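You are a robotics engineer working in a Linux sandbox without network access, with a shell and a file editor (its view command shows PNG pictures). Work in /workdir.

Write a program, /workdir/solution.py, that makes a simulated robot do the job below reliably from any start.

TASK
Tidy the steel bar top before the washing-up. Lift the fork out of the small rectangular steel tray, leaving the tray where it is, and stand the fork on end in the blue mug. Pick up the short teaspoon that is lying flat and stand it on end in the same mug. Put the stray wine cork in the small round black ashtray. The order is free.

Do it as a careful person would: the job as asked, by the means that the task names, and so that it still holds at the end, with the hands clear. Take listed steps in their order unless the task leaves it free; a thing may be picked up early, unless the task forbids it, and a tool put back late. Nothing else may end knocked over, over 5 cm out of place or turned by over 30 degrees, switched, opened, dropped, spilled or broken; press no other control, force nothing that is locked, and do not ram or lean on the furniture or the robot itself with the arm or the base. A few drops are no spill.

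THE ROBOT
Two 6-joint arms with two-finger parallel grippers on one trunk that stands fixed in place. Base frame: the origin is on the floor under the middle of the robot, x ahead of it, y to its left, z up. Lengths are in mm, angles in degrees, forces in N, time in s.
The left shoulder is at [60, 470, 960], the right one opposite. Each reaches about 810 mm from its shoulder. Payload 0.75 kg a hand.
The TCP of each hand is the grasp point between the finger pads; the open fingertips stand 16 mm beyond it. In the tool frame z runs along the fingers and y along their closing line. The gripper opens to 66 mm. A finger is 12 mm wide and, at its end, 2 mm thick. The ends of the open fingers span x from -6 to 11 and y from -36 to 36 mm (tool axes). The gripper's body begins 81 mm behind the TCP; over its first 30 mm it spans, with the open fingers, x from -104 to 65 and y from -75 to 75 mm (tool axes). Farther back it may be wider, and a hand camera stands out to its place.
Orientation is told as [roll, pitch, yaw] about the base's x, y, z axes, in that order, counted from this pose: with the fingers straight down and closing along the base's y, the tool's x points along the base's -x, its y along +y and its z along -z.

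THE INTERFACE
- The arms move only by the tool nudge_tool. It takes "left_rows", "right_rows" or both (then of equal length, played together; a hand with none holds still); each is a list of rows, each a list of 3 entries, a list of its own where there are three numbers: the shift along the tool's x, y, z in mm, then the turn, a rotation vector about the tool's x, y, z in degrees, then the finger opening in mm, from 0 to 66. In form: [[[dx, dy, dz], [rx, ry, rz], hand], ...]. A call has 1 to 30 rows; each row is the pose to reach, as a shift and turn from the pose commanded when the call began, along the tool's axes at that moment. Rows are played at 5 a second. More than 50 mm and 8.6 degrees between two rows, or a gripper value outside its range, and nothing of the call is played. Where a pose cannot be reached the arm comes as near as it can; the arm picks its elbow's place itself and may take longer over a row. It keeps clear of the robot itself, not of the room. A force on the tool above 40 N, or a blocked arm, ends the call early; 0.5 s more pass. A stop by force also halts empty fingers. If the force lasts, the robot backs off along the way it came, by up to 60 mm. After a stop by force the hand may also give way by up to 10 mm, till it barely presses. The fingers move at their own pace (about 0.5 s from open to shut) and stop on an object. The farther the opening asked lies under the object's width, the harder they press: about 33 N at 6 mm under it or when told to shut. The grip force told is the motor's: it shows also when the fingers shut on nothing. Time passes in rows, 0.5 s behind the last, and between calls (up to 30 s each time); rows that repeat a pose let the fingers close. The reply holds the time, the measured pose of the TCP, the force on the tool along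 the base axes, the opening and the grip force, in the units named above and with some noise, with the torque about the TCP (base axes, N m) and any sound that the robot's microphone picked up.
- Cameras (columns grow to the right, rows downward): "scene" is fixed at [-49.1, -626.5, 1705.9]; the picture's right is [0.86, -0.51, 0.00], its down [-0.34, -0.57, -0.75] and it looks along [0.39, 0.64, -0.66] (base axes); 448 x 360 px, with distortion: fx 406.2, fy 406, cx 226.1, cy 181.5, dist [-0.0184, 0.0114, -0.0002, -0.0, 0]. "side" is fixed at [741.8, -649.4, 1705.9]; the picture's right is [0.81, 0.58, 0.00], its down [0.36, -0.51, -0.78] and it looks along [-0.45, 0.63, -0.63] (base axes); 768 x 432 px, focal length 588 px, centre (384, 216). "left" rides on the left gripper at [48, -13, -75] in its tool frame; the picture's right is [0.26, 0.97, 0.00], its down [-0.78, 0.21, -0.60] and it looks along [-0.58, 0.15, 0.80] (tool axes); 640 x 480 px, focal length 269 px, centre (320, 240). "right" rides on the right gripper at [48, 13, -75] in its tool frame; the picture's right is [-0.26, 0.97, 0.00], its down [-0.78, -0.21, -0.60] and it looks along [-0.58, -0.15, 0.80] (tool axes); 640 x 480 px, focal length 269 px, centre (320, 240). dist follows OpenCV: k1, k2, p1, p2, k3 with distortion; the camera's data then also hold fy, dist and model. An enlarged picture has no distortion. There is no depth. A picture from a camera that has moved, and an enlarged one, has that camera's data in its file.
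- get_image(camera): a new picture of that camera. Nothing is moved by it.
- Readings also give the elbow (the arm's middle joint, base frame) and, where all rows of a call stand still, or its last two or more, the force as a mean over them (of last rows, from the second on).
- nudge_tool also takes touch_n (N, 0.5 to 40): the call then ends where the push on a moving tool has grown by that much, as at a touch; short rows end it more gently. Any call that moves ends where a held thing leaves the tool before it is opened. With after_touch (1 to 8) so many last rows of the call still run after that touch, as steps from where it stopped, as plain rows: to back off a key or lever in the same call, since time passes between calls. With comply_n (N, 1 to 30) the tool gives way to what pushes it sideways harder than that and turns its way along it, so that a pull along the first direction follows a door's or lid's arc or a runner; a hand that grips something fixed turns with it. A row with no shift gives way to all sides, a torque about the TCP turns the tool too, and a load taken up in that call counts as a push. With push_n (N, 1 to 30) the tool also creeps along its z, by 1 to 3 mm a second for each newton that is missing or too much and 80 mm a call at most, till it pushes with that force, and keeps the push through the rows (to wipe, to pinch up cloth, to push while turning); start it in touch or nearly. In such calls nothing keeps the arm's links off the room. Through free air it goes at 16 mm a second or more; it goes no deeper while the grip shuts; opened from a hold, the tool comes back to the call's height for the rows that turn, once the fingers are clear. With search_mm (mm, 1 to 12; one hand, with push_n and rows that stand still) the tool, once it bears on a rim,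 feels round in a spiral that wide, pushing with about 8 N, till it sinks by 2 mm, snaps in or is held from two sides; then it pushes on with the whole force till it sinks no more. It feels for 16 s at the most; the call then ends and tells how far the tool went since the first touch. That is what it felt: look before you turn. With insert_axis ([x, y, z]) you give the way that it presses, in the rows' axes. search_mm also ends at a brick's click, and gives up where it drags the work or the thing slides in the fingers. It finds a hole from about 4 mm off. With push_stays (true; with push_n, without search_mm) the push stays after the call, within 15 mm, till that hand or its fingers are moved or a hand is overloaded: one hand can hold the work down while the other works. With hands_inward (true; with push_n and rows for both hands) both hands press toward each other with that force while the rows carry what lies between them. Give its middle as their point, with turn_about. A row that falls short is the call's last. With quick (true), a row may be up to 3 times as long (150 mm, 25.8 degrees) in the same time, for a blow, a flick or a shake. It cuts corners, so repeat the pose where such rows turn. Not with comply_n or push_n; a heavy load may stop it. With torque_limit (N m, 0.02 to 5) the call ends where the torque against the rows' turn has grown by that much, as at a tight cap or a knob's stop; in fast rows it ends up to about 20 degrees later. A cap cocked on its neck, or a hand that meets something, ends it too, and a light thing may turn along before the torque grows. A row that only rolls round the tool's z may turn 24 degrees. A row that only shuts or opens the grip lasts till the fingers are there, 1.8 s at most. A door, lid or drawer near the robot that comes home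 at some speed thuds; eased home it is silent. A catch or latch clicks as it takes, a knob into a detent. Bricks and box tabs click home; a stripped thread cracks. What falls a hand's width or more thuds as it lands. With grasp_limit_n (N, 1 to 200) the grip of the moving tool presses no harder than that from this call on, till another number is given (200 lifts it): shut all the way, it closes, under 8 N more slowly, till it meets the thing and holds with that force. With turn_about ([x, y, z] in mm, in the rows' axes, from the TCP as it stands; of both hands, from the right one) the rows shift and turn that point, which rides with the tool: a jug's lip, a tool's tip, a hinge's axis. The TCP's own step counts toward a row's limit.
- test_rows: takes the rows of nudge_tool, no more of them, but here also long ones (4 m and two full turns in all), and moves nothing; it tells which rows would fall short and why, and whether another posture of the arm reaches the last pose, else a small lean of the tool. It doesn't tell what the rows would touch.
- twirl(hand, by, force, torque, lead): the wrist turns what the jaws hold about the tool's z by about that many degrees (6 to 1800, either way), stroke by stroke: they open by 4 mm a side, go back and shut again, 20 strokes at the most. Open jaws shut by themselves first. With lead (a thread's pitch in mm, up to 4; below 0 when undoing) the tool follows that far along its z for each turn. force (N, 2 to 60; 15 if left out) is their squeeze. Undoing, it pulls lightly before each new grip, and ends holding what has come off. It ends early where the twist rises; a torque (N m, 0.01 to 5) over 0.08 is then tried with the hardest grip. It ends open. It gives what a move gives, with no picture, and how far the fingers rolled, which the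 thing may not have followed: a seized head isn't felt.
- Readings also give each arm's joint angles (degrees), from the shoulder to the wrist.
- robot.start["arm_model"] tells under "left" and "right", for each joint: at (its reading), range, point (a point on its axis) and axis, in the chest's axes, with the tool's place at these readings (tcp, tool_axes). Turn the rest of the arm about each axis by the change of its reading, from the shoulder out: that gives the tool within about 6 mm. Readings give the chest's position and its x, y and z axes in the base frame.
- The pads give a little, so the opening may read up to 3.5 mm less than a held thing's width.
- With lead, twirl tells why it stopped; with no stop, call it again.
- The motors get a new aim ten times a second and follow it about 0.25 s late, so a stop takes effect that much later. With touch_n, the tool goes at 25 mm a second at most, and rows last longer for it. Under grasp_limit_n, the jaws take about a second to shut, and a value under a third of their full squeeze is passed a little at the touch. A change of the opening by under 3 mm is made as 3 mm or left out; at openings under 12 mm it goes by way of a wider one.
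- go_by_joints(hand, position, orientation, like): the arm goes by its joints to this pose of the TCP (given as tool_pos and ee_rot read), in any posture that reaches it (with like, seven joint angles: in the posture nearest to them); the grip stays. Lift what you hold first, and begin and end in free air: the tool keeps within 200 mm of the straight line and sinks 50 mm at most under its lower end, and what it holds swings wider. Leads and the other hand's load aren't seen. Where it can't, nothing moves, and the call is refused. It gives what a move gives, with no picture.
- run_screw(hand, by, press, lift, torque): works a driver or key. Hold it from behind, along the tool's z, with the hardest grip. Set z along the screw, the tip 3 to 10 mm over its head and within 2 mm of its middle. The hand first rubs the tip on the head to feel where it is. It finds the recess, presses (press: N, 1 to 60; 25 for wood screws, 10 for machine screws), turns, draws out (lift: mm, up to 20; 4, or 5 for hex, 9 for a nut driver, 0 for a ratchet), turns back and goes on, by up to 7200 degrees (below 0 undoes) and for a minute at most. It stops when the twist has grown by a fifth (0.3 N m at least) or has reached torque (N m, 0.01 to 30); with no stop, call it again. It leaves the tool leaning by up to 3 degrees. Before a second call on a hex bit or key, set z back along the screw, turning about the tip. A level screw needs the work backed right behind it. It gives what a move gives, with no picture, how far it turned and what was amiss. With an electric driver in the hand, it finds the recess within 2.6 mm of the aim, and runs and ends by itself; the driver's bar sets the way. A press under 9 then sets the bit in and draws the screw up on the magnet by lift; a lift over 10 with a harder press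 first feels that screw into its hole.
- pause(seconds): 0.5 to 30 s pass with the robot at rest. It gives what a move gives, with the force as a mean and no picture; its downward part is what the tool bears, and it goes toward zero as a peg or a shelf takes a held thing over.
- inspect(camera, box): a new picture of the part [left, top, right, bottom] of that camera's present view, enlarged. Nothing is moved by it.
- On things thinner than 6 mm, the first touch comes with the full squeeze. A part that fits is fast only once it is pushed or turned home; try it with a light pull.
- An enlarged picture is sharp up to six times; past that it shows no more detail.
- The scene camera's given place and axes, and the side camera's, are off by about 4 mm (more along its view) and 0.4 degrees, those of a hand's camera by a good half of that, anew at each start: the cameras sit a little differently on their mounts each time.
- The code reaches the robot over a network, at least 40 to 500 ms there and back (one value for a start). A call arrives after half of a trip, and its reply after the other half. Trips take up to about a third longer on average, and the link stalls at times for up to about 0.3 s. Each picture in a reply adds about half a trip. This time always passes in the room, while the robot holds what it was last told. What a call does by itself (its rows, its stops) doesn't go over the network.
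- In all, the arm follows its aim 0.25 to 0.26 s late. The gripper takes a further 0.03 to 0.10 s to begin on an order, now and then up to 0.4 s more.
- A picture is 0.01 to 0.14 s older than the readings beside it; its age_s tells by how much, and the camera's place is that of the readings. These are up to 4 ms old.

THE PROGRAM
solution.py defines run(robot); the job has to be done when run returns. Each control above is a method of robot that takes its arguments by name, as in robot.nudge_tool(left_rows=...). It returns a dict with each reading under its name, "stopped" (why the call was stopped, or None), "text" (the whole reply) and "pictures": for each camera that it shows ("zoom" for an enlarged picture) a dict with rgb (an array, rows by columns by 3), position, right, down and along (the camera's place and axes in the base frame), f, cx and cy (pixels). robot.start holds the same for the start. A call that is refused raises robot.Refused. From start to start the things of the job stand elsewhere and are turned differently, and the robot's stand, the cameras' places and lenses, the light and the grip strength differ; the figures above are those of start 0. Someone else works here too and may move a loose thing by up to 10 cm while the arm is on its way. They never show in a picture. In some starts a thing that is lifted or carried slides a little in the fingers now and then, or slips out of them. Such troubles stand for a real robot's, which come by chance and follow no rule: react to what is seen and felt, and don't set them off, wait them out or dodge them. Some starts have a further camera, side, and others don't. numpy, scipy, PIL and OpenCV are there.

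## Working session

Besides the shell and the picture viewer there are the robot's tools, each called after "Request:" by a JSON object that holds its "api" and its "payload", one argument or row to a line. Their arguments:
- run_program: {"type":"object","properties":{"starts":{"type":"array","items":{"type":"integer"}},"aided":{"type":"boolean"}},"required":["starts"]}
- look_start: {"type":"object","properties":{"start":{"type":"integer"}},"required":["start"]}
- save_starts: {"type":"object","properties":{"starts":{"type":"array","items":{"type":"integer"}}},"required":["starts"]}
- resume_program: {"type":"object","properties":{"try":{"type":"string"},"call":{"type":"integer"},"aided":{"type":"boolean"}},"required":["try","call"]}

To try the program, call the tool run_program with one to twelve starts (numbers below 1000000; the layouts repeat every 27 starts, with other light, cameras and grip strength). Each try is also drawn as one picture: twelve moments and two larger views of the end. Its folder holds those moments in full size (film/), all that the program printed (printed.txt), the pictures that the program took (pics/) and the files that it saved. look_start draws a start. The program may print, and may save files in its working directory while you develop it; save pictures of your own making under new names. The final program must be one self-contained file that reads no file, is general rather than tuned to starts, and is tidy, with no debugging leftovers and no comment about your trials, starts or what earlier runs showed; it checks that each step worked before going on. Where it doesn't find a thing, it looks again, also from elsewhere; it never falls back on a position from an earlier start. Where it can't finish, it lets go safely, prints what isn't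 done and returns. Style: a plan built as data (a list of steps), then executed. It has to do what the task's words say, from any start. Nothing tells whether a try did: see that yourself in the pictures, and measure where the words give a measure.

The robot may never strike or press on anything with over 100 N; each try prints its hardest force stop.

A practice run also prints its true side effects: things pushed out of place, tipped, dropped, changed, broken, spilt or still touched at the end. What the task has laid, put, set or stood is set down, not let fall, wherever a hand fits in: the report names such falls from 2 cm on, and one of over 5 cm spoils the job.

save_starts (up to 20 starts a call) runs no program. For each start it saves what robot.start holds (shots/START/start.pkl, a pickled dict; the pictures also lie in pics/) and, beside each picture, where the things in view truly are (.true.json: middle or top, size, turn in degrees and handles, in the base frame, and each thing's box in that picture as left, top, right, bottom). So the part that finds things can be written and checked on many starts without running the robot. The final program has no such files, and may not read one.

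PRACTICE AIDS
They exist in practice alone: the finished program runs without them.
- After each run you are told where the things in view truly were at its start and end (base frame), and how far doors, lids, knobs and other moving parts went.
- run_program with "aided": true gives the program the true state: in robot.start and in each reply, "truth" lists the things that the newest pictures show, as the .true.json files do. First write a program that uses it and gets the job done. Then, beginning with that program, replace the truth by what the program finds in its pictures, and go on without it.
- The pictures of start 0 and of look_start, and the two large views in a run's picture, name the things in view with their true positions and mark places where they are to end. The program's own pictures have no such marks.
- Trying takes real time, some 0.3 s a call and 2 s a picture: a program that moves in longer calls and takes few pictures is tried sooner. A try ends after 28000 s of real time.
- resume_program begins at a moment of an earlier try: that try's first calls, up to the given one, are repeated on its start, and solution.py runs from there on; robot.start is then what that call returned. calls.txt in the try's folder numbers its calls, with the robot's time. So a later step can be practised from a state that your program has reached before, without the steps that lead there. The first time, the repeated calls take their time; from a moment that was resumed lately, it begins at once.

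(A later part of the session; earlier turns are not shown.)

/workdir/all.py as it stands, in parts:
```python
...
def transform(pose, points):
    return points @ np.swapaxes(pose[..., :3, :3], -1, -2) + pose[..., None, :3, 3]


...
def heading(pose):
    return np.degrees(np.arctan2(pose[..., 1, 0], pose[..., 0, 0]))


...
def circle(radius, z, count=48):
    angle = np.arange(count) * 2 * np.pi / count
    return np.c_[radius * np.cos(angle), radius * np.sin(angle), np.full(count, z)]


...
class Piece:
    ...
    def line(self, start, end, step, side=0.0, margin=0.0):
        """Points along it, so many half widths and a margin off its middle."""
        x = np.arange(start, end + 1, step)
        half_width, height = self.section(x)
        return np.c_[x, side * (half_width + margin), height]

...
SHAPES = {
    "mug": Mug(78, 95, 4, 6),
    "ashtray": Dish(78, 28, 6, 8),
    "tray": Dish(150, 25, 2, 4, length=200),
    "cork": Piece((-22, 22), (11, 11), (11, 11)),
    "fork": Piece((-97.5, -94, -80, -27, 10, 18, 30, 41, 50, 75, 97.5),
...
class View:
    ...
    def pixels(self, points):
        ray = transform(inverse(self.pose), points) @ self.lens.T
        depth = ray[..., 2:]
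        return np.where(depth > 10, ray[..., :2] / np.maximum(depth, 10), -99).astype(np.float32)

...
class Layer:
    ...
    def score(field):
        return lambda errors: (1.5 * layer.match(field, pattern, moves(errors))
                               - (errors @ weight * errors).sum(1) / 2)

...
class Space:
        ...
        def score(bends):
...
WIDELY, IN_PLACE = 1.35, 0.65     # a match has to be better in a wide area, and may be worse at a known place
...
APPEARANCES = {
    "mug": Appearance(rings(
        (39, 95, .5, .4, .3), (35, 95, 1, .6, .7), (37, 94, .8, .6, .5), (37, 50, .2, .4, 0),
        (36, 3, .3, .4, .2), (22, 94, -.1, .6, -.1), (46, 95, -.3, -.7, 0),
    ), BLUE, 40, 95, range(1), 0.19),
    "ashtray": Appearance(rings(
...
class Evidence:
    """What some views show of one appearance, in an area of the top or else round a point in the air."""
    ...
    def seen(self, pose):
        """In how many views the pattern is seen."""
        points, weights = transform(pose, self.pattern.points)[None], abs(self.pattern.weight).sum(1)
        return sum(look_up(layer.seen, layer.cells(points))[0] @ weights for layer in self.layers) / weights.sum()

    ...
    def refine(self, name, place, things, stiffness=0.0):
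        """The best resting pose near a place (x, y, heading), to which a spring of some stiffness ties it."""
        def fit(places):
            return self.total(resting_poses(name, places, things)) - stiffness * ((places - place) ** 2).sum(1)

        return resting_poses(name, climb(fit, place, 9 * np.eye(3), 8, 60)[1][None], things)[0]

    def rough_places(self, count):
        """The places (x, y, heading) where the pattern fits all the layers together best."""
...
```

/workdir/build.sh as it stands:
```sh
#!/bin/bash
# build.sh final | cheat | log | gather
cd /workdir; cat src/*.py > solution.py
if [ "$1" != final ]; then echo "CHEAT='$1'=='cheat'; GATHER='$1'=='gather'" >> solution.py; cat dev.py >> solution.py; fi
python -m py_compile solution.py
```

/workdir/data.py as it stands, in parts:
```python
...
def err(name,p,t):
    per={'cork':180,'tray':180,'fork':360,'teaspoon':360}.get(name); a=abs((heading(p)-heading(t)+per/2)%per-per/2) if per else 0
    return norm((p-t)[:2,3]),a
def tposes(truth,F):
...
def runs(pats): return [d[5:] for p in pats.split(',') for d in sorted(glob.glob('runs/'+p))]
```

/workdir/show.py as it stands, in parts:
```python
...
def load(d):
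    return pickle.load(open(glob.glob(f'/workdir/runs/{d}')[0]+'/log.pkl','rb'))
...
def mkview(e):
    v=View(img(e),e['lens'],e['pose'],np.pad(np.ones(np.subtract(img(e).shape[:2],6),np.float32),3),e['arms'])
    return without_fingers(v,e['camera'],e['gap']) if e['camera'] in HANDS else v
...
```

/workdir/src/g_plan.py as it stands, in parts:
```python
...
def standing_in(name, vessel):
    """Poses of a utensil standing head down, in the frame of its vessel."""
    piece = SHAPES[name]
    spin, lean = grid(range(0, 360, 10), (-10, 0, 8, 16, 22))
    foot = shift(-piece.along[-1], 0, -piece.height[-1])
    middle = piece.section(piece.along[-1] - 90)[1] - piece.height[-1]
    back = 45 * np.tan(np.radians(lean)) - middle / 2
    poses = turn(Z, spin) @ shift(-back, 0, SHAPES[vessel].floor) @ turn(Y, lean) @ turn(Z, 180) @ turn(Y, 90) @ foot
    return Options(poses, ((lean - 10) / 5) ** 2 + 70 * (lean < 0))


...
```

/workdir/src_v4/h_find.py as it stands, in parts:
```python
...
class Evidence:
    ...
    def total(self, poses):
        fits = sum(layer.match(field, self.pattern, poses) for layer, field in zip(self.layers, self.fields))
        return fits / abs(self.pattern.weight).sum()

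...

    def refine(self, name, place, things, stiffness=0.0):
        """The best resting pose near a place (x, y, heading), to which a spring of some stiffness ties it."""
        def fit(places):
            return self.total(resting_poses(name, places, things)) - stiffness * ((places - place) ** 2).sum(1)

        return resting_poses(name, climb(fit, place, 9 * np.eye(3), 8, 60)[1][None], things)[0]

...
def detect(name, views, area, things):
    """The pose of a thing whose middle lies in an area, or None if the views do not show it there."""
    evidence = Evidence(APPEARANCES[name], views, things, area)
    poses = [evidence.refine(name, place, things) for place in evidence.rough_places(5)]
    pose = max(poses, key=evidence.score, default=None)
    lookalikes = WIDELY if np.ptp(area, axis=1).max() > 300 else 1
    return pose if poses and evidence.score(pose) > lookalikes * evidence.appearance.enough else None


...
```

```bash
cd /workdir && sed -i 's/+ 70 \* (lean < 0))/+ 100 * (lean < 0))/' src/g_plan.py && cat t25.py && python t25.py '014*' | tail -40; cat src/d_view.py
```

```text
from data import *
for d in runs(sys.argv[1]):
    L=load(d); F=L['F']-[2,1.3,0]; print(d,L['events'])
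    line={}
    for x in L['detects']:
        t=x['truth']; T=tposes({k:v for k,v in L['views'][x['views'][0]]['truth'].items()},F); t=T.get(x['name'])
        r='None' if x['result'] is None else 'gone' if t is None else '%.0f,%.0f'%err(x['name'],x['result'],t)
        line.setdefault((x['call'],x['phase'][:4]),[]).append(f'{x["name"][:4]} {r}')
    print(' ; '.join(f'{k[0]}{k[1]} '+' '.join(v) for k,v in line.items()))
014_start23 [(25, 'cork', 'left', False), (29, 'cork', 'left', False), (65, 'teaspoon', 'left', True), (70, 'teaspoon', 'left', True), (99, 'teaspoon', 'right', False), (104, 'teaspoon', 'right', False), (140, 'fork', 'right', False), (145, 'fork', 'right', False)]
10find mug 1,0 ; 25surv mug 1,0 asht 2,0 tray 1,0 cork 2,1 fork 3,0 teas 2,0 ; 29appr cork 2,2 ; 33appr cork 2,3 ; 46brin asht 1,0 ; 58lowe asht 1,0 ; 65conf asht 2,0 ; 70appr teas 1,0 ; 74appr teas 1,0 ; 103appr teas 2,1 ; 109appr teas 2,0 ; 124brin mug 2,0 ; 133lowe mug 2,0 ; 140conf mug 1,0 ; 145appr fork 2,0 ; 149appr fork 3,0 ; 164brin mug 2,0 ; 174lowe mug 2,0 ; 182conf mug 1,0
014_start26 [(25, 'cork', 'left', False), (30, 'cork', 'left', False), (67, 'teaspoon', 'left', True), (72, 'teaspoon', 'left', True), (98, 'teaspoon', 'left', False), (103, 'teaspoon', 'left', False), (144, 'fork', 'right', False), (148, 'fork', 'right', False)]
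10find mug 2,0 ; 25surv mug 3,0 asht 1,0 tray 2,0 cork 2,0 fork 4,0 teas 2,0 ; 30appr cork 2,2 ; 34appr cork 2,1 ; 48brin asht 1,0 ; 60lowe asht 1,0 ; 67conf asht 1,0 ; 72appr teas 2,1 ; 76appr teas 2,1 ; 103appr teas 1,1 ; 107appr teas 2,0 ; 121brin mug 2,0 ; 135lowe mug 2,0 ; 142conf mug 2,0 ; 148appr fork 1,0 ; 152appr fork 2,0 ; 166brin mug 2,0 ; 179lowe mug 2,0 ; 186conf mug 2,0
014_start27 [(25, 'cork', 'left', False), (30, 'cork', 'left', False), (67, 'teaspoon', 'left', True), (72, 'teaspoon', 'left', True), (101, 'teaspoon', 'right', False), (106, 'teaspoon', 'right', False), (144, 'fork', 'right', False), (148, 'fork', 'right', False)]
10find mug 2,0 ; 25surv mug 2,0 asht 0,0 tray 0,0 cork 1,0 fork 3,0 teas 1,0 ; 30appr cork 0,0 ; 34appr cork 1,0 ; 50brin asht 0,0 ; 60lowe asht 1,0 ; 67conf asht 1,0 ; 72appr teas 1,0 ; 76appr teas 1,1 ; 105appr teas 1,0 ; 110appr teas 0,1 ; 127brin mug 2,0 ; 137lowe mug 2,0 ; 144conf mug 2,0 ; 148appr fork 3,0 ; 152appr fork 3,0 ; 166brin mug 2,0 ; 176lowe mug 2,0 ; 184conf mug 2,0
014_start28 [(25, 'cork', 'left', False), (30, 'cork', 'left', False), (65, 'teaspoon', 'left', False), (69, 'teaspoon', 'left', False), (112, 'fork', 'right', True), (116, 'fork', 'right', True), (150, 'fork', 'left', False), (156, 'fork', 'left', False)]
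10find mug 1,0 ; 25surv mug 1,0 asht 1,0 tray 1,0 cork 2,2 fork 3,0 teas 2,0 ; 30appr cork 1,0 ; 34appr cork 3,0 ; 47brin asht 2,0 ; 58lowe asht 1,0 ; 65conf asht 2,0 ; 69appr teas 1,0 ; 73appr teas 3,1 ; 88brin mug 0,0 ; 103lowe mug 3,0 ; 110conf mug 0,0 ; 116appr fork 1,0 ; 120appr fork 2,1 ; 155appr fork 2,1 ; 160appr fork 2,0 ; 174brin mug 1,0 ; 190lowe mug 1,0 ; 197conf mug 1,0
014_start32 [(25, 'cork', 'left', False), (30, 'cork', 'left', False), (68, 'teaspoon', 'right', False), (73, 'teaspoon', 'right', False), (111, 'fork', 'right', False), (115, 'fork', 'right', False)]
10find mug 2,0 ; 25surv mug 2,0 asht 1,0 tray 2,0 cork 2,0 fork 2,0 teas 1,0 ; 30appr cork 1,1 ; 34appr cork 3,0 ; 49brin asht 0,0 ; 59lowe asht 2,0 ; 66conf asht 2,0 ; 73appr teas 1,0 ; 78appr teas 2,1 ; 93brin mug 3,0 ; 104lowe mug 2,0 ; 111conf mug 3,0 ; 115appr fork 2,0 ; 119appr fork 2,0 ; 134brin mug 3,0 ; 144lowe mug 3,0 ; 152conf mug 3,0 ; 156conf mug 3,0 ; 160conf mug 3,0
014_start34 [(25, 'cork', 'left', False), (29, 'cork', 'left', False), (69, 'teaspoon', 'left', False), (90, 'teaspoon', 'left', False), (95, 'teaspoon', 'left', False), (136, 'fork', 'right', False), (140, 'fork', 'right', False)]
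10find mug 1,0 ; 25surv mug 1,0 asht 1,0 tray 2,0 cork 2,2 fork 1,0 teas 1,0 ; 29appr cork 2,2 ; 33appr cork 2,0 ; 49brin asht 1,0 ; 62lowe asht 1,0 ; 69conf asht 1,0 ; 73appr teas 93,177 ; 90surv mug 1,0 asht 1,0 tray 2,0 fork 2,0 teas 0,0 ; 95appr teas 1,0 ; 99appr teas 2,1 ; 114brin mug 0,0 ; 128lowe mug 0,0 ; 135conf mug 0,0 ; 140appr fork 2,0 ; 144appr fork 1,0 ; 160brin mug 0,0 ; 168brin mug 0,0 ; 178lowe mug 0,0 ; 185conf mug 1,0
014_start35 [(25, 'cork', 'left', False), (30, 'cork', 'left', False), (66, 'teaspoon', 'left', False), (71, 'teaspoon', 'left', False), (111, 'fork', 'right', False), (115, 'fork', 'right', False)]
10find mug 0,0 ; 25surv mug 0,0 asht 1,0 tray 1,0 cork 1,0 fork 4,0 teas 1,1 ; 30appr cork 1,1 ; 34appr cork 1,1 ; 47brin asht 0,0 ; 59lowe asht 3,0 ; 66conf asht 1,0 ; 71appr teas 0,1 ; 75appr teas 1,1 ; 88brin mug 1,0 ; 101lowe mug 1,0 ; 109conf mug 0,0 ; 115appr fork 3,0 ; 119appr fork 3,1 ; 131brin mug 0,0 ; 143lowe mug 1,0 ; 151conf mug 0,0
014_start40 [(25, 'cork', 'left', False), (30, 'cork', 'left', False), (68, 'teaspoon', 'right', False), (72, 'teaspoon', 'right', False), (113, 'fork', 'right', False), (118, 'fork', 'right', False)]
10find mug 1,0 ; 25surv mug 1,0 asht 1,0 tray 1,0 cork 1,2 fork 4,0 teas 0,1 ; 30appr cork 2,1 ; 34appr cork 1,1 ; 48brin asht 1,0 ; 59lowe asht 2,0 ; 66conf asht 2,0 ; 72appr teas 1,0 ; 76appr teas 1,1 ; 92brin mug 1,0 ; 106lowe mug 3,0 ; 113conf mug 1,0 ; 118appr fork 3,0 ; 122appr fork 4,2 ; 140brin mug 1,0 ; 151lowe mug 1,0 ; 159conf mug 1,0


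# ---------------------------------------------------------------------------- pictures

STEP = 1.5      # between the cells of a picture laid flat


@dataclass
class View:
    """A picture with its camera's lens and pose, and with what the robot itself hides in it."""
    rgb: np.ndarray
    lens: np.ndarray
    pose: np.ndarray
    free: np.ndarray    # 1 at the pixels that the camera's own fingers leave free
    arms: np.ndarray    # balls

    def pixels(self, points):
        ray = transform(inverse(self.pose), points) @ self.lens.T
        depth = ray[..., 2:]
        return np.where(depth > 10, ray[..., :2] / np.maximum(depth, 10), -99).astype(np.float32)

    def sample(self, image, points):
        return look_up(image, self.pixels(points))

    def sees(self, points, blockers):
        eye = self.pose[..., None, :3, 3]
        balls = np.vstack([self.arms, blockers])
        sight, offset = np.float32(points - eye), np.float32(balls[:, :3] - eye)
        ahead = sight @ np.swapaxes(offset, -1, -2)
        length = (sight ** 2).sum(-1)[..., None]
        part = np.clip(ahead / length, 0, 1)
        miss = (offset ** 2).sum(-1)[..., None, :] - part * (2 * ahead - part * length)
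        return (self.sample(self.free, points) > 0.99) & (miss > balls[:, 3] ** 2).all(-1)


def look_up(image, pixels):
    values = cv2.remap(image, pixels.reshape(-1, pixels.shape[-2], 2), None, cv2.INTER_LINEAR)
    return values.reshape(pixels.shape[:-1] + image.shape[2:])


def blur(image, sigma):
    return cv2.GaussianBlur(image, (0, 0), sigma)


def onto_plane(eye, points, z):
    """Where the lines of sight through the points meet a level plane."""
    sight = points - eye
    return eye[:2] + sight[..., :2] * (z - eye[2]) / np.minimum(sight[..., 2:], -1)


def plane_facing(view, point):
    """The pose of a plane through a point, square to the line of sight."""
    x, y, z = view.pose[:3, 3] - point
    return shift(*point) @ turn(Z, np.degrees(np.arctan2(y, x))) @ turn(Y, np.degrees(np.arctan2(np.hypot(x, y), z)))


def told_pose(picture):
    pose = shift(*picture["position"])
    pose[:3, :3] = np.transpose([picture["right"], picture["down"], picture["along"]])
    return pose


def make_view(picture, pose, arms):
    lens = np.array([[picture["f"], 0, picture["cx"] - 0.5],
                     [0, picture.get("fy", picture["f"]), picture["cy"] - 0.5], [0, 0, 1]])
    rgb = cv2.undistort(picture["rgb"], lens, np.array(picture.get("dist", [0.0] * 5)))
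    free = np.pad(np.ones(np.subtract(rgb.shape[:2], 6), np.float32), 3)
    return View(rgb, lens, pose, free, arms)


def without_fingers(view, hand, gap):
    """The view of a hand's camera, with its own fingers marked."""
    on_tool = replace(view, pose=hand_camera(hand))
    free = np.pad(np.ones(np.subtract(view.free.shape, 6), np.float32), 3)
    for side in (-1, 1):
        hull = cv2.convexHull(on_tool.pixels(finger_corners(gap, side)).astype(np.int32))
        cv2.fillConvexPoly(free, hull, 0)
        cv2.polylines(free, [hull], True, 0, 14)
    return replace(view, free=free)


@dataclass
class Pattern:
    """Points by which a thing is known, the way they run, and their weights for the cues edge, tint and busy."""
    points: np.ndarray
    along: np.ndarray
    weight: np.ndarray

    def __getitem__(self, which):
        return Pattern(self.points[which], self.along[which], self.weight[which])


def pattern_of(lines):
    """The pattern made of lines of points, each given with its weights."""
    parts = [(points, np.gradient(points, axis=0), np.tile(weight, (len(points), 1))) for points, weight in lines]
    return Pattern(*(np.float32(np.concatenate(part)) for part in zip(*parts)))


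def straight(start, end, step):
    return np.linspace(start, end, max(2, round(norm(np.subtract(end, start)) / step)))


class Layer:
    """A view laid onto the xy plane of a pose: a field of edge directions, of a tint and of how busy it is."""

    def __init__(self, view, area, plane, blockers, tint=(0, 0, 0), surround=15):
        self.into, self.corner = inverse(plane), np.min(area, 1)
        self.eye = (self.into @ view.pose)[:3, 3]
        x, y = (np.arange(low, high, STEP) for low, high in area)
        points = np.stack(np.broadcast_arrays(x[:, None], y, 0), -1)
        steep = norm(points[..., :2] - self.eye[:2], axis=-1) < 2.2 * self.eye[2]
        points = transform(plane, points)
        seen = view.sees(points[2::4, 2::4], blockers).astype(np.float32)
        seen = cv2.erode(cv2.resize(seen, (len(y), len(x))), np.ones((3, 3))) > 0.99
        self.seen = np.float32(seen & steep)
        pixels_per_step = STEP * view.lens[0, 0] / max(1.3 * self.eye[2], 100)
        colour = view.sample(blur(np.float32(view.rgb), max(0.6, pixels_per_step / 2)), points)
        grey = blur(np.log(colour.mean(-1) + 40), 0.6)
        slope = (cv2.Sobel(grey, cv2.CV_32F, 0, 1) + 1j * cv2.Sobel(grey, cv2.CV_32F, 1, 0)) / 8
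        edges = -slope ** 2 / (abs(slope) * (abs(slope) + 0.03) + 1e-9)
        tinted = self.excess(np.log(colour + 20) @ np.float32(tint), surround)
        self.field = np.float32(np.dstack([self.excess(edges.real, 10), self.excess(edges.imag, 10),
                                           tinted / (abs(tinted) + 0.2), self.excess(abs(edges), surround)]))

    def excess(self, image, surround):
        """What an image has over its surroundings, where it is seen."""
        mean = blur(image * self.seen, surround / STEP) / (blur(self.seen, surround / STEP) + 1e-3)
        return (image - mean) * self.seen

    def cells(self, points):
        return np.float32((onto_plane(self.eye, transform(self.into, points), 0) - self.corner)[..., ::-1] / STEP)

    def cues(self, field, pattern, poses):
        """The three cues at each point of a pattern, for each of its poses; foreshortened parts count less."""
        cells = self.cells(transform(poses, pattern.points))
        y, x = np.moveaxis(self.cells(transform(poses, pattern.points + pattern.along)) - cells, -1, 0)
        values = look_up(field, cells)
        values[..., 1] = (values[..., 0] * (x * x - y * y) + values[..., 1] * 2 * x * y) / (x * x + y * y + 1e-6)
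        return values[..., 1:] * np.minimum(1.3 * STEP * np.hypot(x, y) / norm(pattern.along, axis=1), 1)[..., None]

    def match(self, field, pattern, poses):
        return np.tensordot(self.cues(field, pattern, poses), pattern.weight)


def climb(score, best, spread, rounds, count=120):
    """Seeks the highest score near a first guess, by ever narrower random trials."""
    random = np.random.default_rng(0)
    for _ in range(rounds):
        trials = random.multivariate_normal(best, spread, count)
        trials[0] = best
        steps = trials[np.argsort(-score(trials))[:count // 6]] - best
        best, spread = best + steps.mean(0), 0.7 * steps.T @ steps / len(steps) + 0.2 * spread
    return score(best[None])[0], best


def slopes(function, at):
    """The derivatives of a function by each of its arguments, along the last axis."""
    return np.stack([(function(at + step) - function(at - step)) / 0.02 for step in 0.01 * np.eye(len(at))], -1)
```

```bash
cd /workdir && cat data.py | head -40; cat > t49.py <<'E'
from data import *
L=load(sys.argv[1]); F=L['F']-[2,1.3,0]
x=[x for x in L['detects'] if x['call']==int(sys.argv[2])][0]
T=tposes(L['views'][x['views'][0]]['truth'],F); t=T[x['name']]
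V=[mkview(L['views'][i]) for i in x['views']]
E=Evidence(APPEARANCES[x['name']],V,x['things'],x['area'])
for p in E.rough_places(8):
    q=E.refine(x['name'],p,x['things']); print(p,q[:2,3],round(float(heading(q))),round(float(E.score(q)),3),round(float(E.seen(q)),2))
q=E.refine(x['name'],np.r_[t[:2,3],heading(t)],x['things']); print('true',t[:2,3],round(float(E.score(q)),3),round(float(E.seen(q)),2))
ims=[]
for v in V:
    im=v.rgb.copy()
    for P,c in ((t,(0,255,0)),(x['result'],(255,0,0))):
        for u in v.pixels(transform(P,SHAPES[x['name']].line(-70,70,10,1,10))): cv2.circle(im,tuple(int(a) for a in u),2,c,-1)
    ims.append(cv2.resize(im,(640,480)))
cv2.imwrite('v/a.png',np.hstack(ims)[...,::-1])
E
python t49.py '014*34' 73
```

```text
from show import *
from multiprocessing import Pool
cv2.setNumThreads(1)
def err(name,p,t):
    per={'cork':180,'tray':180,'fork':360,'teaspoon':360}.get(name); a=abs((heading(p)-heading(t)+per/2)%per-per/2) if per else 0
    return norm((p-t)[:2,3]),a
def tposes(truth,F):
    out={}
    for k in SHAPES:
        if k in truth:
            t=truth[k]
            if t['centre'][2]>(975 if k=='mug' else 950): continue
            c=np.array(t['centre'])-F; p=resting_poses(k,np.array([[c[0],c[1],t['yaw']]]),out)[0]
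            out[k]=p@shift(-18) if k=='mug' else p
    return out
def cases(d,name):
    """(label, view ids, area, others, true pose or None)"""
    L=load(d); F=L['F']-[2,1.3,0]; V=L['views']; out=[]; sets=[]
    if d<'009':
        sets.append(('survey',[e['n'] for e in V if e['phase']=='survey' and e['call']>0],None))
        for e in V:
            if e['phase'].startswith('pick') and not e['load']: sets.append(('hand',[e['n']],e['phase'].split()[1]))
    else:
        seen=set()
        for x in L['detects']:
            key=tuple(x['views'])
            if key in seen or x['phase']=='find_bar': continue
            seen.add(key); sets.append((x['phase'].split()[0],list(key),None if x['phase']=='survey' else x['name']))
    for kind,ids,target in sets:
        T=tposes(V[ids[-1]]['truth'],F)
        if any(V[i]['load'] and V[i]['load'][0]==name for i in ids) or kind=='lower': continue
        if target is None: area=np.array(STEEL)
        elif target in T and (target==name or (name=='tray' and target=='fork') or (isinstance(SHAPES[name],Piece) and kind=='confirm')): area=around(T[target],110)
        else: continue
        if name not in T and (name not in V[ids[-1]]['truth']): continue
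        order=list(SHAPES); oth={k:p for k,p in T.items() if k!=name and (target or order.index(k)<order.index(name))}
        t=T.get(name)
        if t is not None and not((t[:2,3]>area[:,0]-1)&(t[:2,3]<area[:,1]+1)).all(): t=None
        ids2=[i for i in ids if V[i]['camera']!='side']
        out.append((f'{d[4:]} {kind} {ids[0]}',ids2,area,oth,t))
[-22.8 164.    0. ] [-25.1 164.6] -1 0.18 2.89
[ 70.2 176.  196. ] [ 69.6 173.2] -168 0.17 1.33
[ 70.2 161.  176. ] [ 69.  161.2] 176 0.181 1.27
[-79.8 257.  100. ] [-79.4 259.2] 97 0.148 1.54
[ 19.2 212.  280. ] [ 18.8 212. ] -81 0.087 2.93
[-43.8 251.  108. ] [-43.6 251.8] 109 0.101 2.36
[-124.8  191.   144. ] [-123.5  192.9] 149 0.089 2.38
[-28.8 209.  120. ] [-28.  207.3] 122 0.085 2.73
true [-24.  164.3] 0.18 2.89
```

View /workdir/v/a.png

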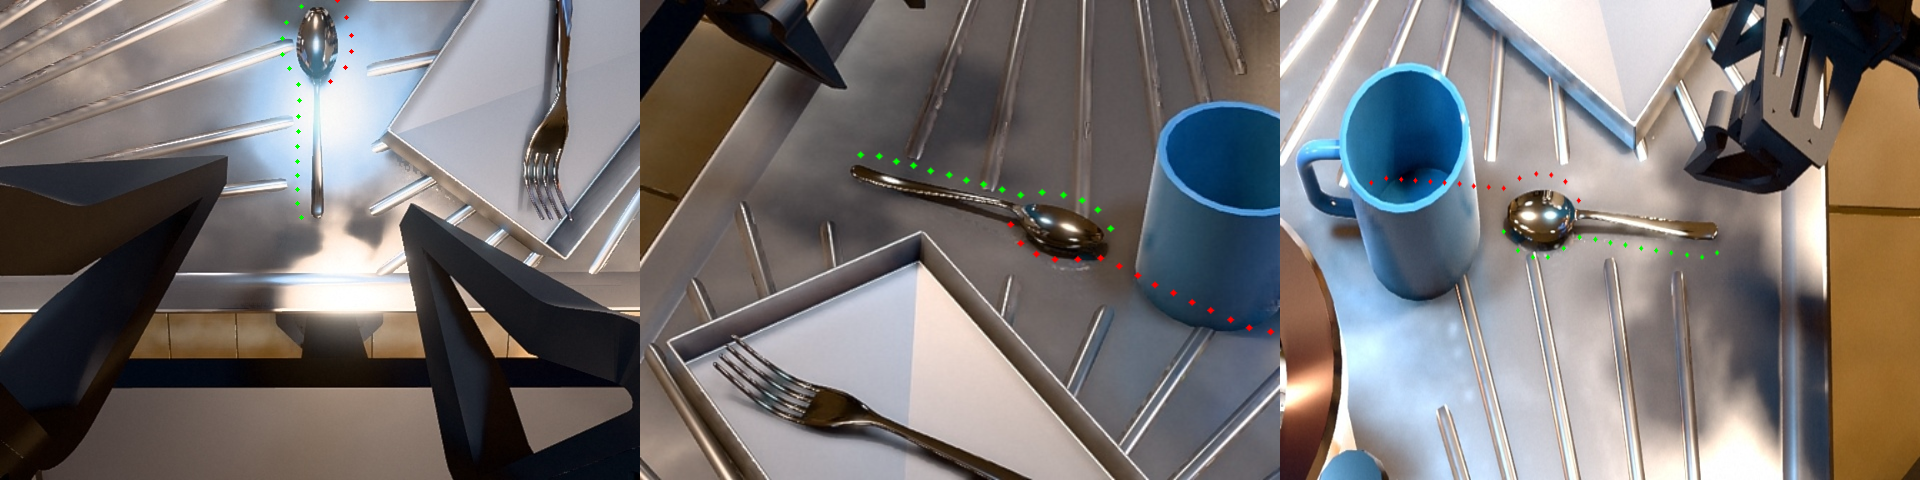

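```bash
cd /workdir && cat > t50.py <<'E'
from data import *
def one(d):
    L=load(d); F=L['F']-[2,1.3,0]; out=[]
    for x in L['detects']:
        if x['name'] not in('teaspoon','fork','cork') or not isinstance(x['args'],tuple): continue
        for noside in (0,1):
            ids=[i for i in x['views'] if not(noside and L['views'][i]['camera']=='side')]
            if noside and len(ids)==len(x['views']): continue
            T=tposes(L['views'][x['views'][-1]]['truth'],F); t=T.get(x['name'])
            V=[mkview(L['views'][i]) for i in ids]
            E=Evidence(APPEARANCES[x['name']],V,x['things'],x['area']); r=[]
            for p in E.rough_places(5):
                q=E.refine(x['name'],p,x['things']); e=err(x['name'],q,t) if t is not None else (999,0)
                r.append((e[0]<10 and e[1]<15,float(E.score(q)),float(E.seen(q))))
            out.append((d,x['call'],x['name'],noside,(WIDELY if np.ptp(x['area'],axis=1).max()>300 else 1)*E.appearance.enough,r))
    return out
if __name__=='__main__':
    R=sum(Pool(2).map(one,runs('01[234]*'),1),[]); pickle.dump(R,open('rank.pkl','wb'))
E
time timeout 570 python t50.py; cat > t51.py <<'E'
import pickle,numpy as np
R=pickle.load(open('rank.pkl','rb'))
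for pw in (0,.2,.35,.5,.85):
    bad=0;none=0;m=[]
    for d,c,n,ns,th,r in R:
        k=lambda x:x[1]*(x[2]+.25)**pw
        ok=[x for x in r if x[1]>th]
        if not ok: none+=1; continue
        if not max(ok,key=k)[0]: bad+=1; print('  ',pw,d,c,n,ns,np.round(r,2).tolist())
        t=[k(x) for x in r if x[0]]; f=[k(x) for x in r if not x[0]]
        if t and f: m.append(max(t)/max(f))
    print(pw,len(R),'bad',bad,'none',none,'lowest ratios',np.round(np.sort(m)[:8],2))
E
python t51.py
```

```text
   0 013_start34 80 teaspoon 0 [[1.0, 0.17, 2.89], [0.0, 0.17, 1.33], [0.0, 0.18, 1.27], [0.0, 0.17, 1.25], [0.0, 0.15, 1.54]]
   0 014_start34 73 teaspoon 0 [[1.0, 0.18, 2.89], [0.0, 0.17, 1.33], [0.0, 0.18, 1.27], [0.0, 0.15, 1.54], [0.0, 0.09, 2.93]]
0 408 bad 2 none 21 lowest ratios [0.98 0.99 1.01 1.03 1.03 1.07 1.09 1.1 ]
0.2 408 bad 0 none 21 lowest ratios [1.13 1.15 1.16 1.18 1.19 1.23 1.23 1.24]
0.35 408 bad 0 none 21 lowest ratios [1.18 1.22 1.24 1.25 1.26 1.26 1.26 1.27]
0.5 408 bad 0 none 21 lowest ratios [1.11 1.13 1.14 1.18 1.2  1.22 1.22 1.23]
0.85 408 bad 0 none 21 lowest ratios [0.93 0.94 0.97 0.98 0.99 0.99 1.02 1.03]
real	3m21.014s
user	6m18.612s
sys	0m10.395s
```

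```bash
cd /workdir && python - <<'E'
def sub(path, old, new):
    s=open(path).read(); assert s.count(old)==1,(path,old); open(path,'w').write(s.replace(old,new))
p='src/h_find.py'
sub(p,'''    pose = max(poses, key=evidence.score, default=None)
    lookalikes = WIDELY if np.ptp(area, axis=1).max() > 300 else 1
    return pose if poses and evidence.score(pose) > lookalikes * evidence.appearance.enough else None
''','''    enough = evidence.appearance.enough * (WIDELY if np.ptp(area, axis=1).max() > 300 else 1)
    return max((pose for pose in poses if evidence.score(pose) > enough), key=evidence.certainty, default=None)
''')
sub(p,'''    def refine(self''','''    def certainty(self, pose):
        """Like the score, but higher the more of the pattern is seen."""
        return self.total(pose[None])[0] / np.sqrt(self.seen(pose) + 0.25)

    def refine(self''')
import pickle,numpy as np
for d,c,n,ns,th,r in pickle.load(open('rank.pkl','rb')):
    if not [x for x in r if x[1]>th]: print(d,c,n,ns,round(th,2),np.round(r,2).tolist()[:3])
E
```

```text
012_start23 195 fork 0 0.2 [[0.0, 0.08, 3.26], [0.0, 0.07, 5.77], [0.0, 0.09, 3.66]]
012_start23 195 fork 1 0.2 [[0.0, 0.08, 3.86], [0.0, 0.08, 3.7], [0.0, 0.07, 2.29]]
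012_start23 222 fork 0 0.2 [[0.0, 0.06, 3.08], [0.0, 0.12, 3.09], [0.0, 0.07, 5.02]]
012_start23 222 fork 1 0.2 [[0.0, 0.08, 3.14], [0.0, 0.07, 3.04], [0.0, 0.07, 2.0]]
012_start23 251 fork 0 0.2 [[0.0, 0.08, 3.37], [0.0, 0.12, 2.85], [0.0, 0.07, 5.57]]
012_start23 251 fork 1 0.2 [[0.0, 0.09, 1.99], [0.0, 0.08, 3.64], [0.0, 0.11, 1.9]]
012_start23 280 fork 0 0.2 [[0.0, 0.07, 3.13], [0.0, 0.07, 5.83], [0.0, 0.11, 3.21]]
012_start23 280 fork 1 0.2 [[0.0, 0.08, 3.89], [0.0, 0.07, 2.89], [0.0, 0.15, 1.48]]
012_start23 307 fork 0 0.2 [[0.0, 0.07, 3.16], [0.0, 0.1, 3.39], [0.0, 0.08, 4.83]]
012_start23 307 fork 1 0.2 [[0.0, 0.09, 2.91], [0.0, 0.07, 2.0], [0.0, 0.08, 2.61]]
012_start23 338 fork 0 0.2 [[0.0, 0.12, 2.83], [0.0, 0.08, 2.82], [0.0, 0.06, 4.08]]
012_start23 338 fork 1 0.2 [[0.0, 0.13, 1.57], [0.0, 0.08, 2.39], [0.0, 0.04, 2.39]]
012_start23 365 fork 0 0.2 [[0.0, 0.07, 3.04], [0.0, 0.12, 3.1], [0.0, 0.1, 3.39]]
012_start23 365 fork 1 0.2 [[0.0, 0.07, 2.0], [0.0, 0.08, 3.17], [0.0, 0.07, 3.01]]
012_start26 207 fork 0 0.2 [[0.0, 0.06, 5.82], [0.0, 0.06, 5.36], [0.0, 0.06, 5.85]]
012_start26 207 fork 1 0.2 [[0.0, 0.06, 4.62], [0.0, 0.07, 4.1], [0.0, 0.12, 1.95]]
012_start26 234 fork 0 0.2 [[0.0, 0.05, 6.22], [0.0, 0.05, 5.24], [0.0, 0.05, 6.38]]
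012_start26 234 fork 1 0.2 [[0.0, 0.13, 1.77], [0.0, 0.06, 4.07], [0.0, 0.12, 0.93]]
012_start26 261 fork 0 0.2 [[0.0, 0.09, 3.3], [0.0, 0.05, 5.26], [0.0, 0.05, 6.25]]
012_start26 261 fork 1 0.2 [[0.0, 0.09, 2.3], [0.0, 0.06, 4.06], [0.0, 0.05, 4.68]]
013_start31 30 cork 1 0.18 [[1.0, 0.18, 1.06], [0.0, 0.11, 1.06], [0.0, 0.11, 0.96]]
```

```bash
cd /workdir && cat src/e_calib.py; ./build.sh final; python -m pyflakes solution.py 2>&1 | head; awk 'length>120' solution.py | head
```

```text
# ---------------------------------------------------------------------------- calibration

RIB_TOP = TOP + 1
RIB_AREA = ((-260, 360), (-520, 1040))


def ribs():
    """Each rib's outer end, its direction towards that end, and its length."""
    for centre, begin, ends in RIB_FANS:
        for end in np.array(ends):
            radius = norm(end - centre)
            yield end, (end - centre) / radius, radius - max(begin, 0.42 * radius)


def rib_pattern():
    lines = [(*line, 0.5) for line in BAR_EDGES]
    for end, way, length in ribs():
        lines += [(end - length * way, end, 1), (end + 8 * way, end + 26 * way, -1)]
    return pattern_of((straight((*start, RIB_TOP), (*end, RIB_TOP), 9), (edge, 0, 0)) for start, end, edge in lines)


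def rib_guess(view, spread, blockers):
    """The error of the camera's pose, within its spread, that lays the ribs onto the picture."""
    def moves(errors):
        return view.pose @ inverse(view.pose @ twist(errors))

    def flat(error):
        return onto_plane(view.pose[:3, 3], transform(moves(error), pattern.points), RIB_TOP)

    def score(field):
        return lambda errors: (1.5 * layer.match(field, pattern, moves(errors))
                               - (errors @ weight * errors).sum(1) / 2)

    layer, pattern, weight = Layer(view, RIB_AREA, shift(z=RIB_TOP), blockers), rib_pattern(), inverse(spread)
    pattern = pattern[look_up(cv2.dilate(layer.seen, np.ones((31, 31))), layer.cells(pattern.points)) > 0]
    if len(pattern.points) < 30:
        return np.zeros(6)
    slope = slopes(flat, np.zeros(6)).reshape(-1, 6)
    metric = slope.T @ slope / len(pattern.points)     # an error's mean square shift of the ribs
    doubt = np.sqrt(np.trace(metric @ spread))
    trials = np.random.default_rng(0).multivariate_normal(np.zeros(6), spread, 4000 if doubt > 12 else 200)
    trials = trials[np.argsort(-score(blur(layer.field, 2.7))(trials))]
    fine, found = score(blur(layer.field, 1.7)), []
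    while len(trials) and len(found) < 6:
        found.append(climb(fine, trials[0], inverse(weight + metric / 25), 16))
        apart = trials - trials[0]
        trials = trials[(apart @ metric * apart).sum(1) > 14 ** 2]
    return max(found, key=lambda result: result[0])[1]


def rib_marks(view, blockers):
    """Where the picture shows stretches and ends of ribs: places, directions measured, and offsets."""
    def contrast(places, ways, along, across, averaged):
        normals = ways[:, [1, 0, 2]] * [-1, 1, 0]
        points = (places[:, None, None] + along[:, None, None] * ways[:, None, None]
                  + across[:, None] * normals[:, None, None])
        eye = view.pose[:3, 3]
        seen = (view.sees(points[:, [0, 0, -1, -1], [0, -1, 0, -1]], blockers).all(1)
                & (norm(places[:, :2] - eye[:2], axis=1) < 1.8 * (eye[2] - TOP)))
        patches = view.sample(grey, points)
        patches = patches.mean(1) if averaged else patches
        return np.sqrt(2 * abs(gaussian_filter1d(patches, 1, order=1)) + 0.003), seen, normals

    def peaks(profiles, kernel, reach):
        middle = profiles.shape[1] // 2
        fit = correlate1d(profiles, kernel)[:, middle - 2 * reach:middle + 2 * reach + 1]
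        offset = fit.argmax(1) / 2 - reach
        return offset, (fit.max(1) > 0.04) & (abs(offset) < reach)

    grey = np.log(np.float32(view.rgb).mean(-1) + 40)
    stretches = [((*(end - back * way), RIB_TOP), (*way, 0), back == 16)
                 for end, way, length in ribs() for back in np.arange(16, length - 10, 25)]
    places, ways, outermost = map(np.array, zip(*stretches))
    profiles, seen, normals = contrast(places, ways, np.arange(-12, 13), np.arange(-28, 29) / 2, True)
    width = abs(np.arange(-16, 17) / 2)
    rib, flat = (width < 4.6) * np.where(width > 2.5, 1, 0.6), width > 5.4
    offsets, clear = peaks(profiles, rib / rib.sum() - flat / flat.sum(), 5)
    clear &= seen
    ends = places + 16 * ways + offsets[:, None] * normals
    profiles, end_seen, _ = contrast(ends, ways, np.arange(-36, 37) / 2, np.arange(-12, 13) / 2, False)
    overhangs, ending = peaks(profiles.mean(2), -np.sign(np.arange(-16, 17)) / 16, 9)
    ending &= end_seen & clear & outermost
    return (np.vstack([places[clear], ends[ending]]), np.vstack([normals[clear], ways[ending]]),
            np.r_[offsets[clear], overhangs[ending]], seen.sum())


def fit_ribs(view, spread, blockers):
    """The error of the camera's pose and its new spread, or None if the ribs do not tell."""
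    def misfit(error):
        pose = view.pose @ twist(error)
        seen_at = onto_plane(pose[:3, 3], transform(pose, rays), RIB_TOP)
        return np.r_[((seen_at - places[:, :2]) * ways[:, :2]).sum(1) / 1.5, prior @ error]

    guess = rib_guess(view, spread, blockers)
    guessed = replace(view, pose=view.pose @ twist(guess))
    places, ways, offsets, expected = rib_marks(guessed, blockers)
    rays = transform(inverse(guessed.pose), places + offsets[:, None] * ways)
    prior = np.linalg.cholesky(inverse(spread)).T
    fit = least_squares(misfit, guess, loss="soft_l1")
    agreeing = abs(fit.fun[:-6]) < 1.2
    if agreeing.sum() < max(12, 0.4 * expected) or norm(fit.fun[-6:]) > 6:
        return None
    slope = slopes(misfit, fit.x)[:-6][agreeing]
    return fit.x, inverse(inverse(spread) + slope.T @ slope / 3)


class Calibration:
    """A Kalman filter for the bar's place, the arms' joint errors and the cameras' mounting errors."""
    DOUBTS = {"bar": (80, 90),
              "left joints": (1.2, 1.2, 1.2, 3, 3, 3), "right joints": (1.2, 1.2, 1.2, 3, 3, 3),
              "left": (0.25,) * 3 + (2,) * 3, "right": (0.25,) * 3 + (2,) * 3,
              "scene": (0.4,) * 3 + (4, 4, 8), "side": (0.4,) * 3 + (4, 4, 8)}
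    SCATTER = np.diag([0.2] * 3 + [1.4] * 3) ** 2      # of a hand's camera, from picture to picture
    WITHIN_REACH = (470, -200)                         # the middle of the search for the bar

    def __init__(self):
        self.labels = np.array([name for name, doubts in self.DOUBTS.items() for _ in doubts])
        self.reset()

    def reset(self):
        self.spread = np.diag(np.concatenate(list(self.DOUBTS.values()))) ** 2
        self.state = np.zeros(len(self.labels))
        self.state[self.labels == "bar"] = self.WITHIN_REACH
        self.fits = dict.fromkeys(self.DOUBTS, 0)

    def shoulder(self, hand):
        return SHOULDERS[hand] - [*self.state[self.labels == "bar"], 0]

    def joint_errors(self, hand):
        return self.state[self.labels == f"{hand} joints"]

    def camera_pose(self, camera, told, joints, state=None):
        state = self.state if state is None else state
        if camera in HANDS:
            errors = state[self.labels == f"{camera} joints"]
            read, true = links(SHOULDERS[camera], np.array([joints, joints + errors]))[1]
            told = true @ inverse(read) @ told
        return shift(*-state[self.labels == "bar"]) @ told @ twist(state[self.labels == camera])

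    def learn(self, view, camera, told, joints, blockers):
        """Takes in what the ribs tell about a picture's camera; gives the view with its true pose."""
        slope = slopes(lambda state: untwist(inverse(view.pose) @ self.camera_pose(camera, told, joints, state)),
                       self.state)
        spread = slope @ self.spread @ slope.T + self.SCATTER * (1 if camera in HANDS else 0.02)
        fit = fit_ribs(view, spread, blockers)
        if fit is None:
            return view
        error, remaining = fit
        gain = self.spread @ slope.T @ inverse(spread)
        self.state = self.state + gain @ error
        self.spread = self.spread - gain @ (spread - remaining) @ gain.T
        self.fits[camera] += 1
        self.fits["bar"] += 1
        return replace(view, pose=view.pose @ twist(error))
python3.13: No module named pyflakes
```

```bash
cd /workdir && python - <<'E'
import ast,collections,re
s=open('solution.py').read(); t=ast.parse(s)
defs=set()
for n in ast.walk(t):
    if isinstance(n,(ast.FunctionDef,ast.ClassDef)): defs.add(n.name)
    elif isinstance(n,ast.Name) and isinstance(n.ctx,ast.Store): defs.add(n.id)
    elif isinstance(n,ast.Attribute) and isinstance(n.ctx,ast.Store): defs.add(n.attr)
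    elif isinstance(n,ast.alias): defs.add((n.asname or n.name).split('.')[0])
    elif isinstance(n,ast.arg): defs.add(n.arg)
used={n.id for n in ast.walk(t) if isinstance(n,ast.Name) and isinstance(n.ctx,ast.Load)}|{n.attr for n in ast.walk(t) if isinstance(n,ast.Attribute) and isinstance(n.ctx,ast.Load)}
print(sorted(defs-used))
for f in ast.walk(t):
    if isinstance(f,ast.FunctionDef):
        st={n.id for n in ast.walk(f) if isinstance(n,ast.Name) and isinstance(n.ctx,ast.Store)}|{a.arg for a in f.args.args}
        ld={n.id for n in ast.walk(f) if isinstance(n,ast.Name) and isinstance(n.ctx,ast.Load)}
        if st-ld-{'_','self'}: print(f.name,st-ld-{'_','self'})
E
grep -n "truth\|open(\|pickle" solution.py; wc -l solution.py
```

```text
['_', '__getitem__', '__init__', 'run']
rolling_in {'name'}
1576 solution.py
```

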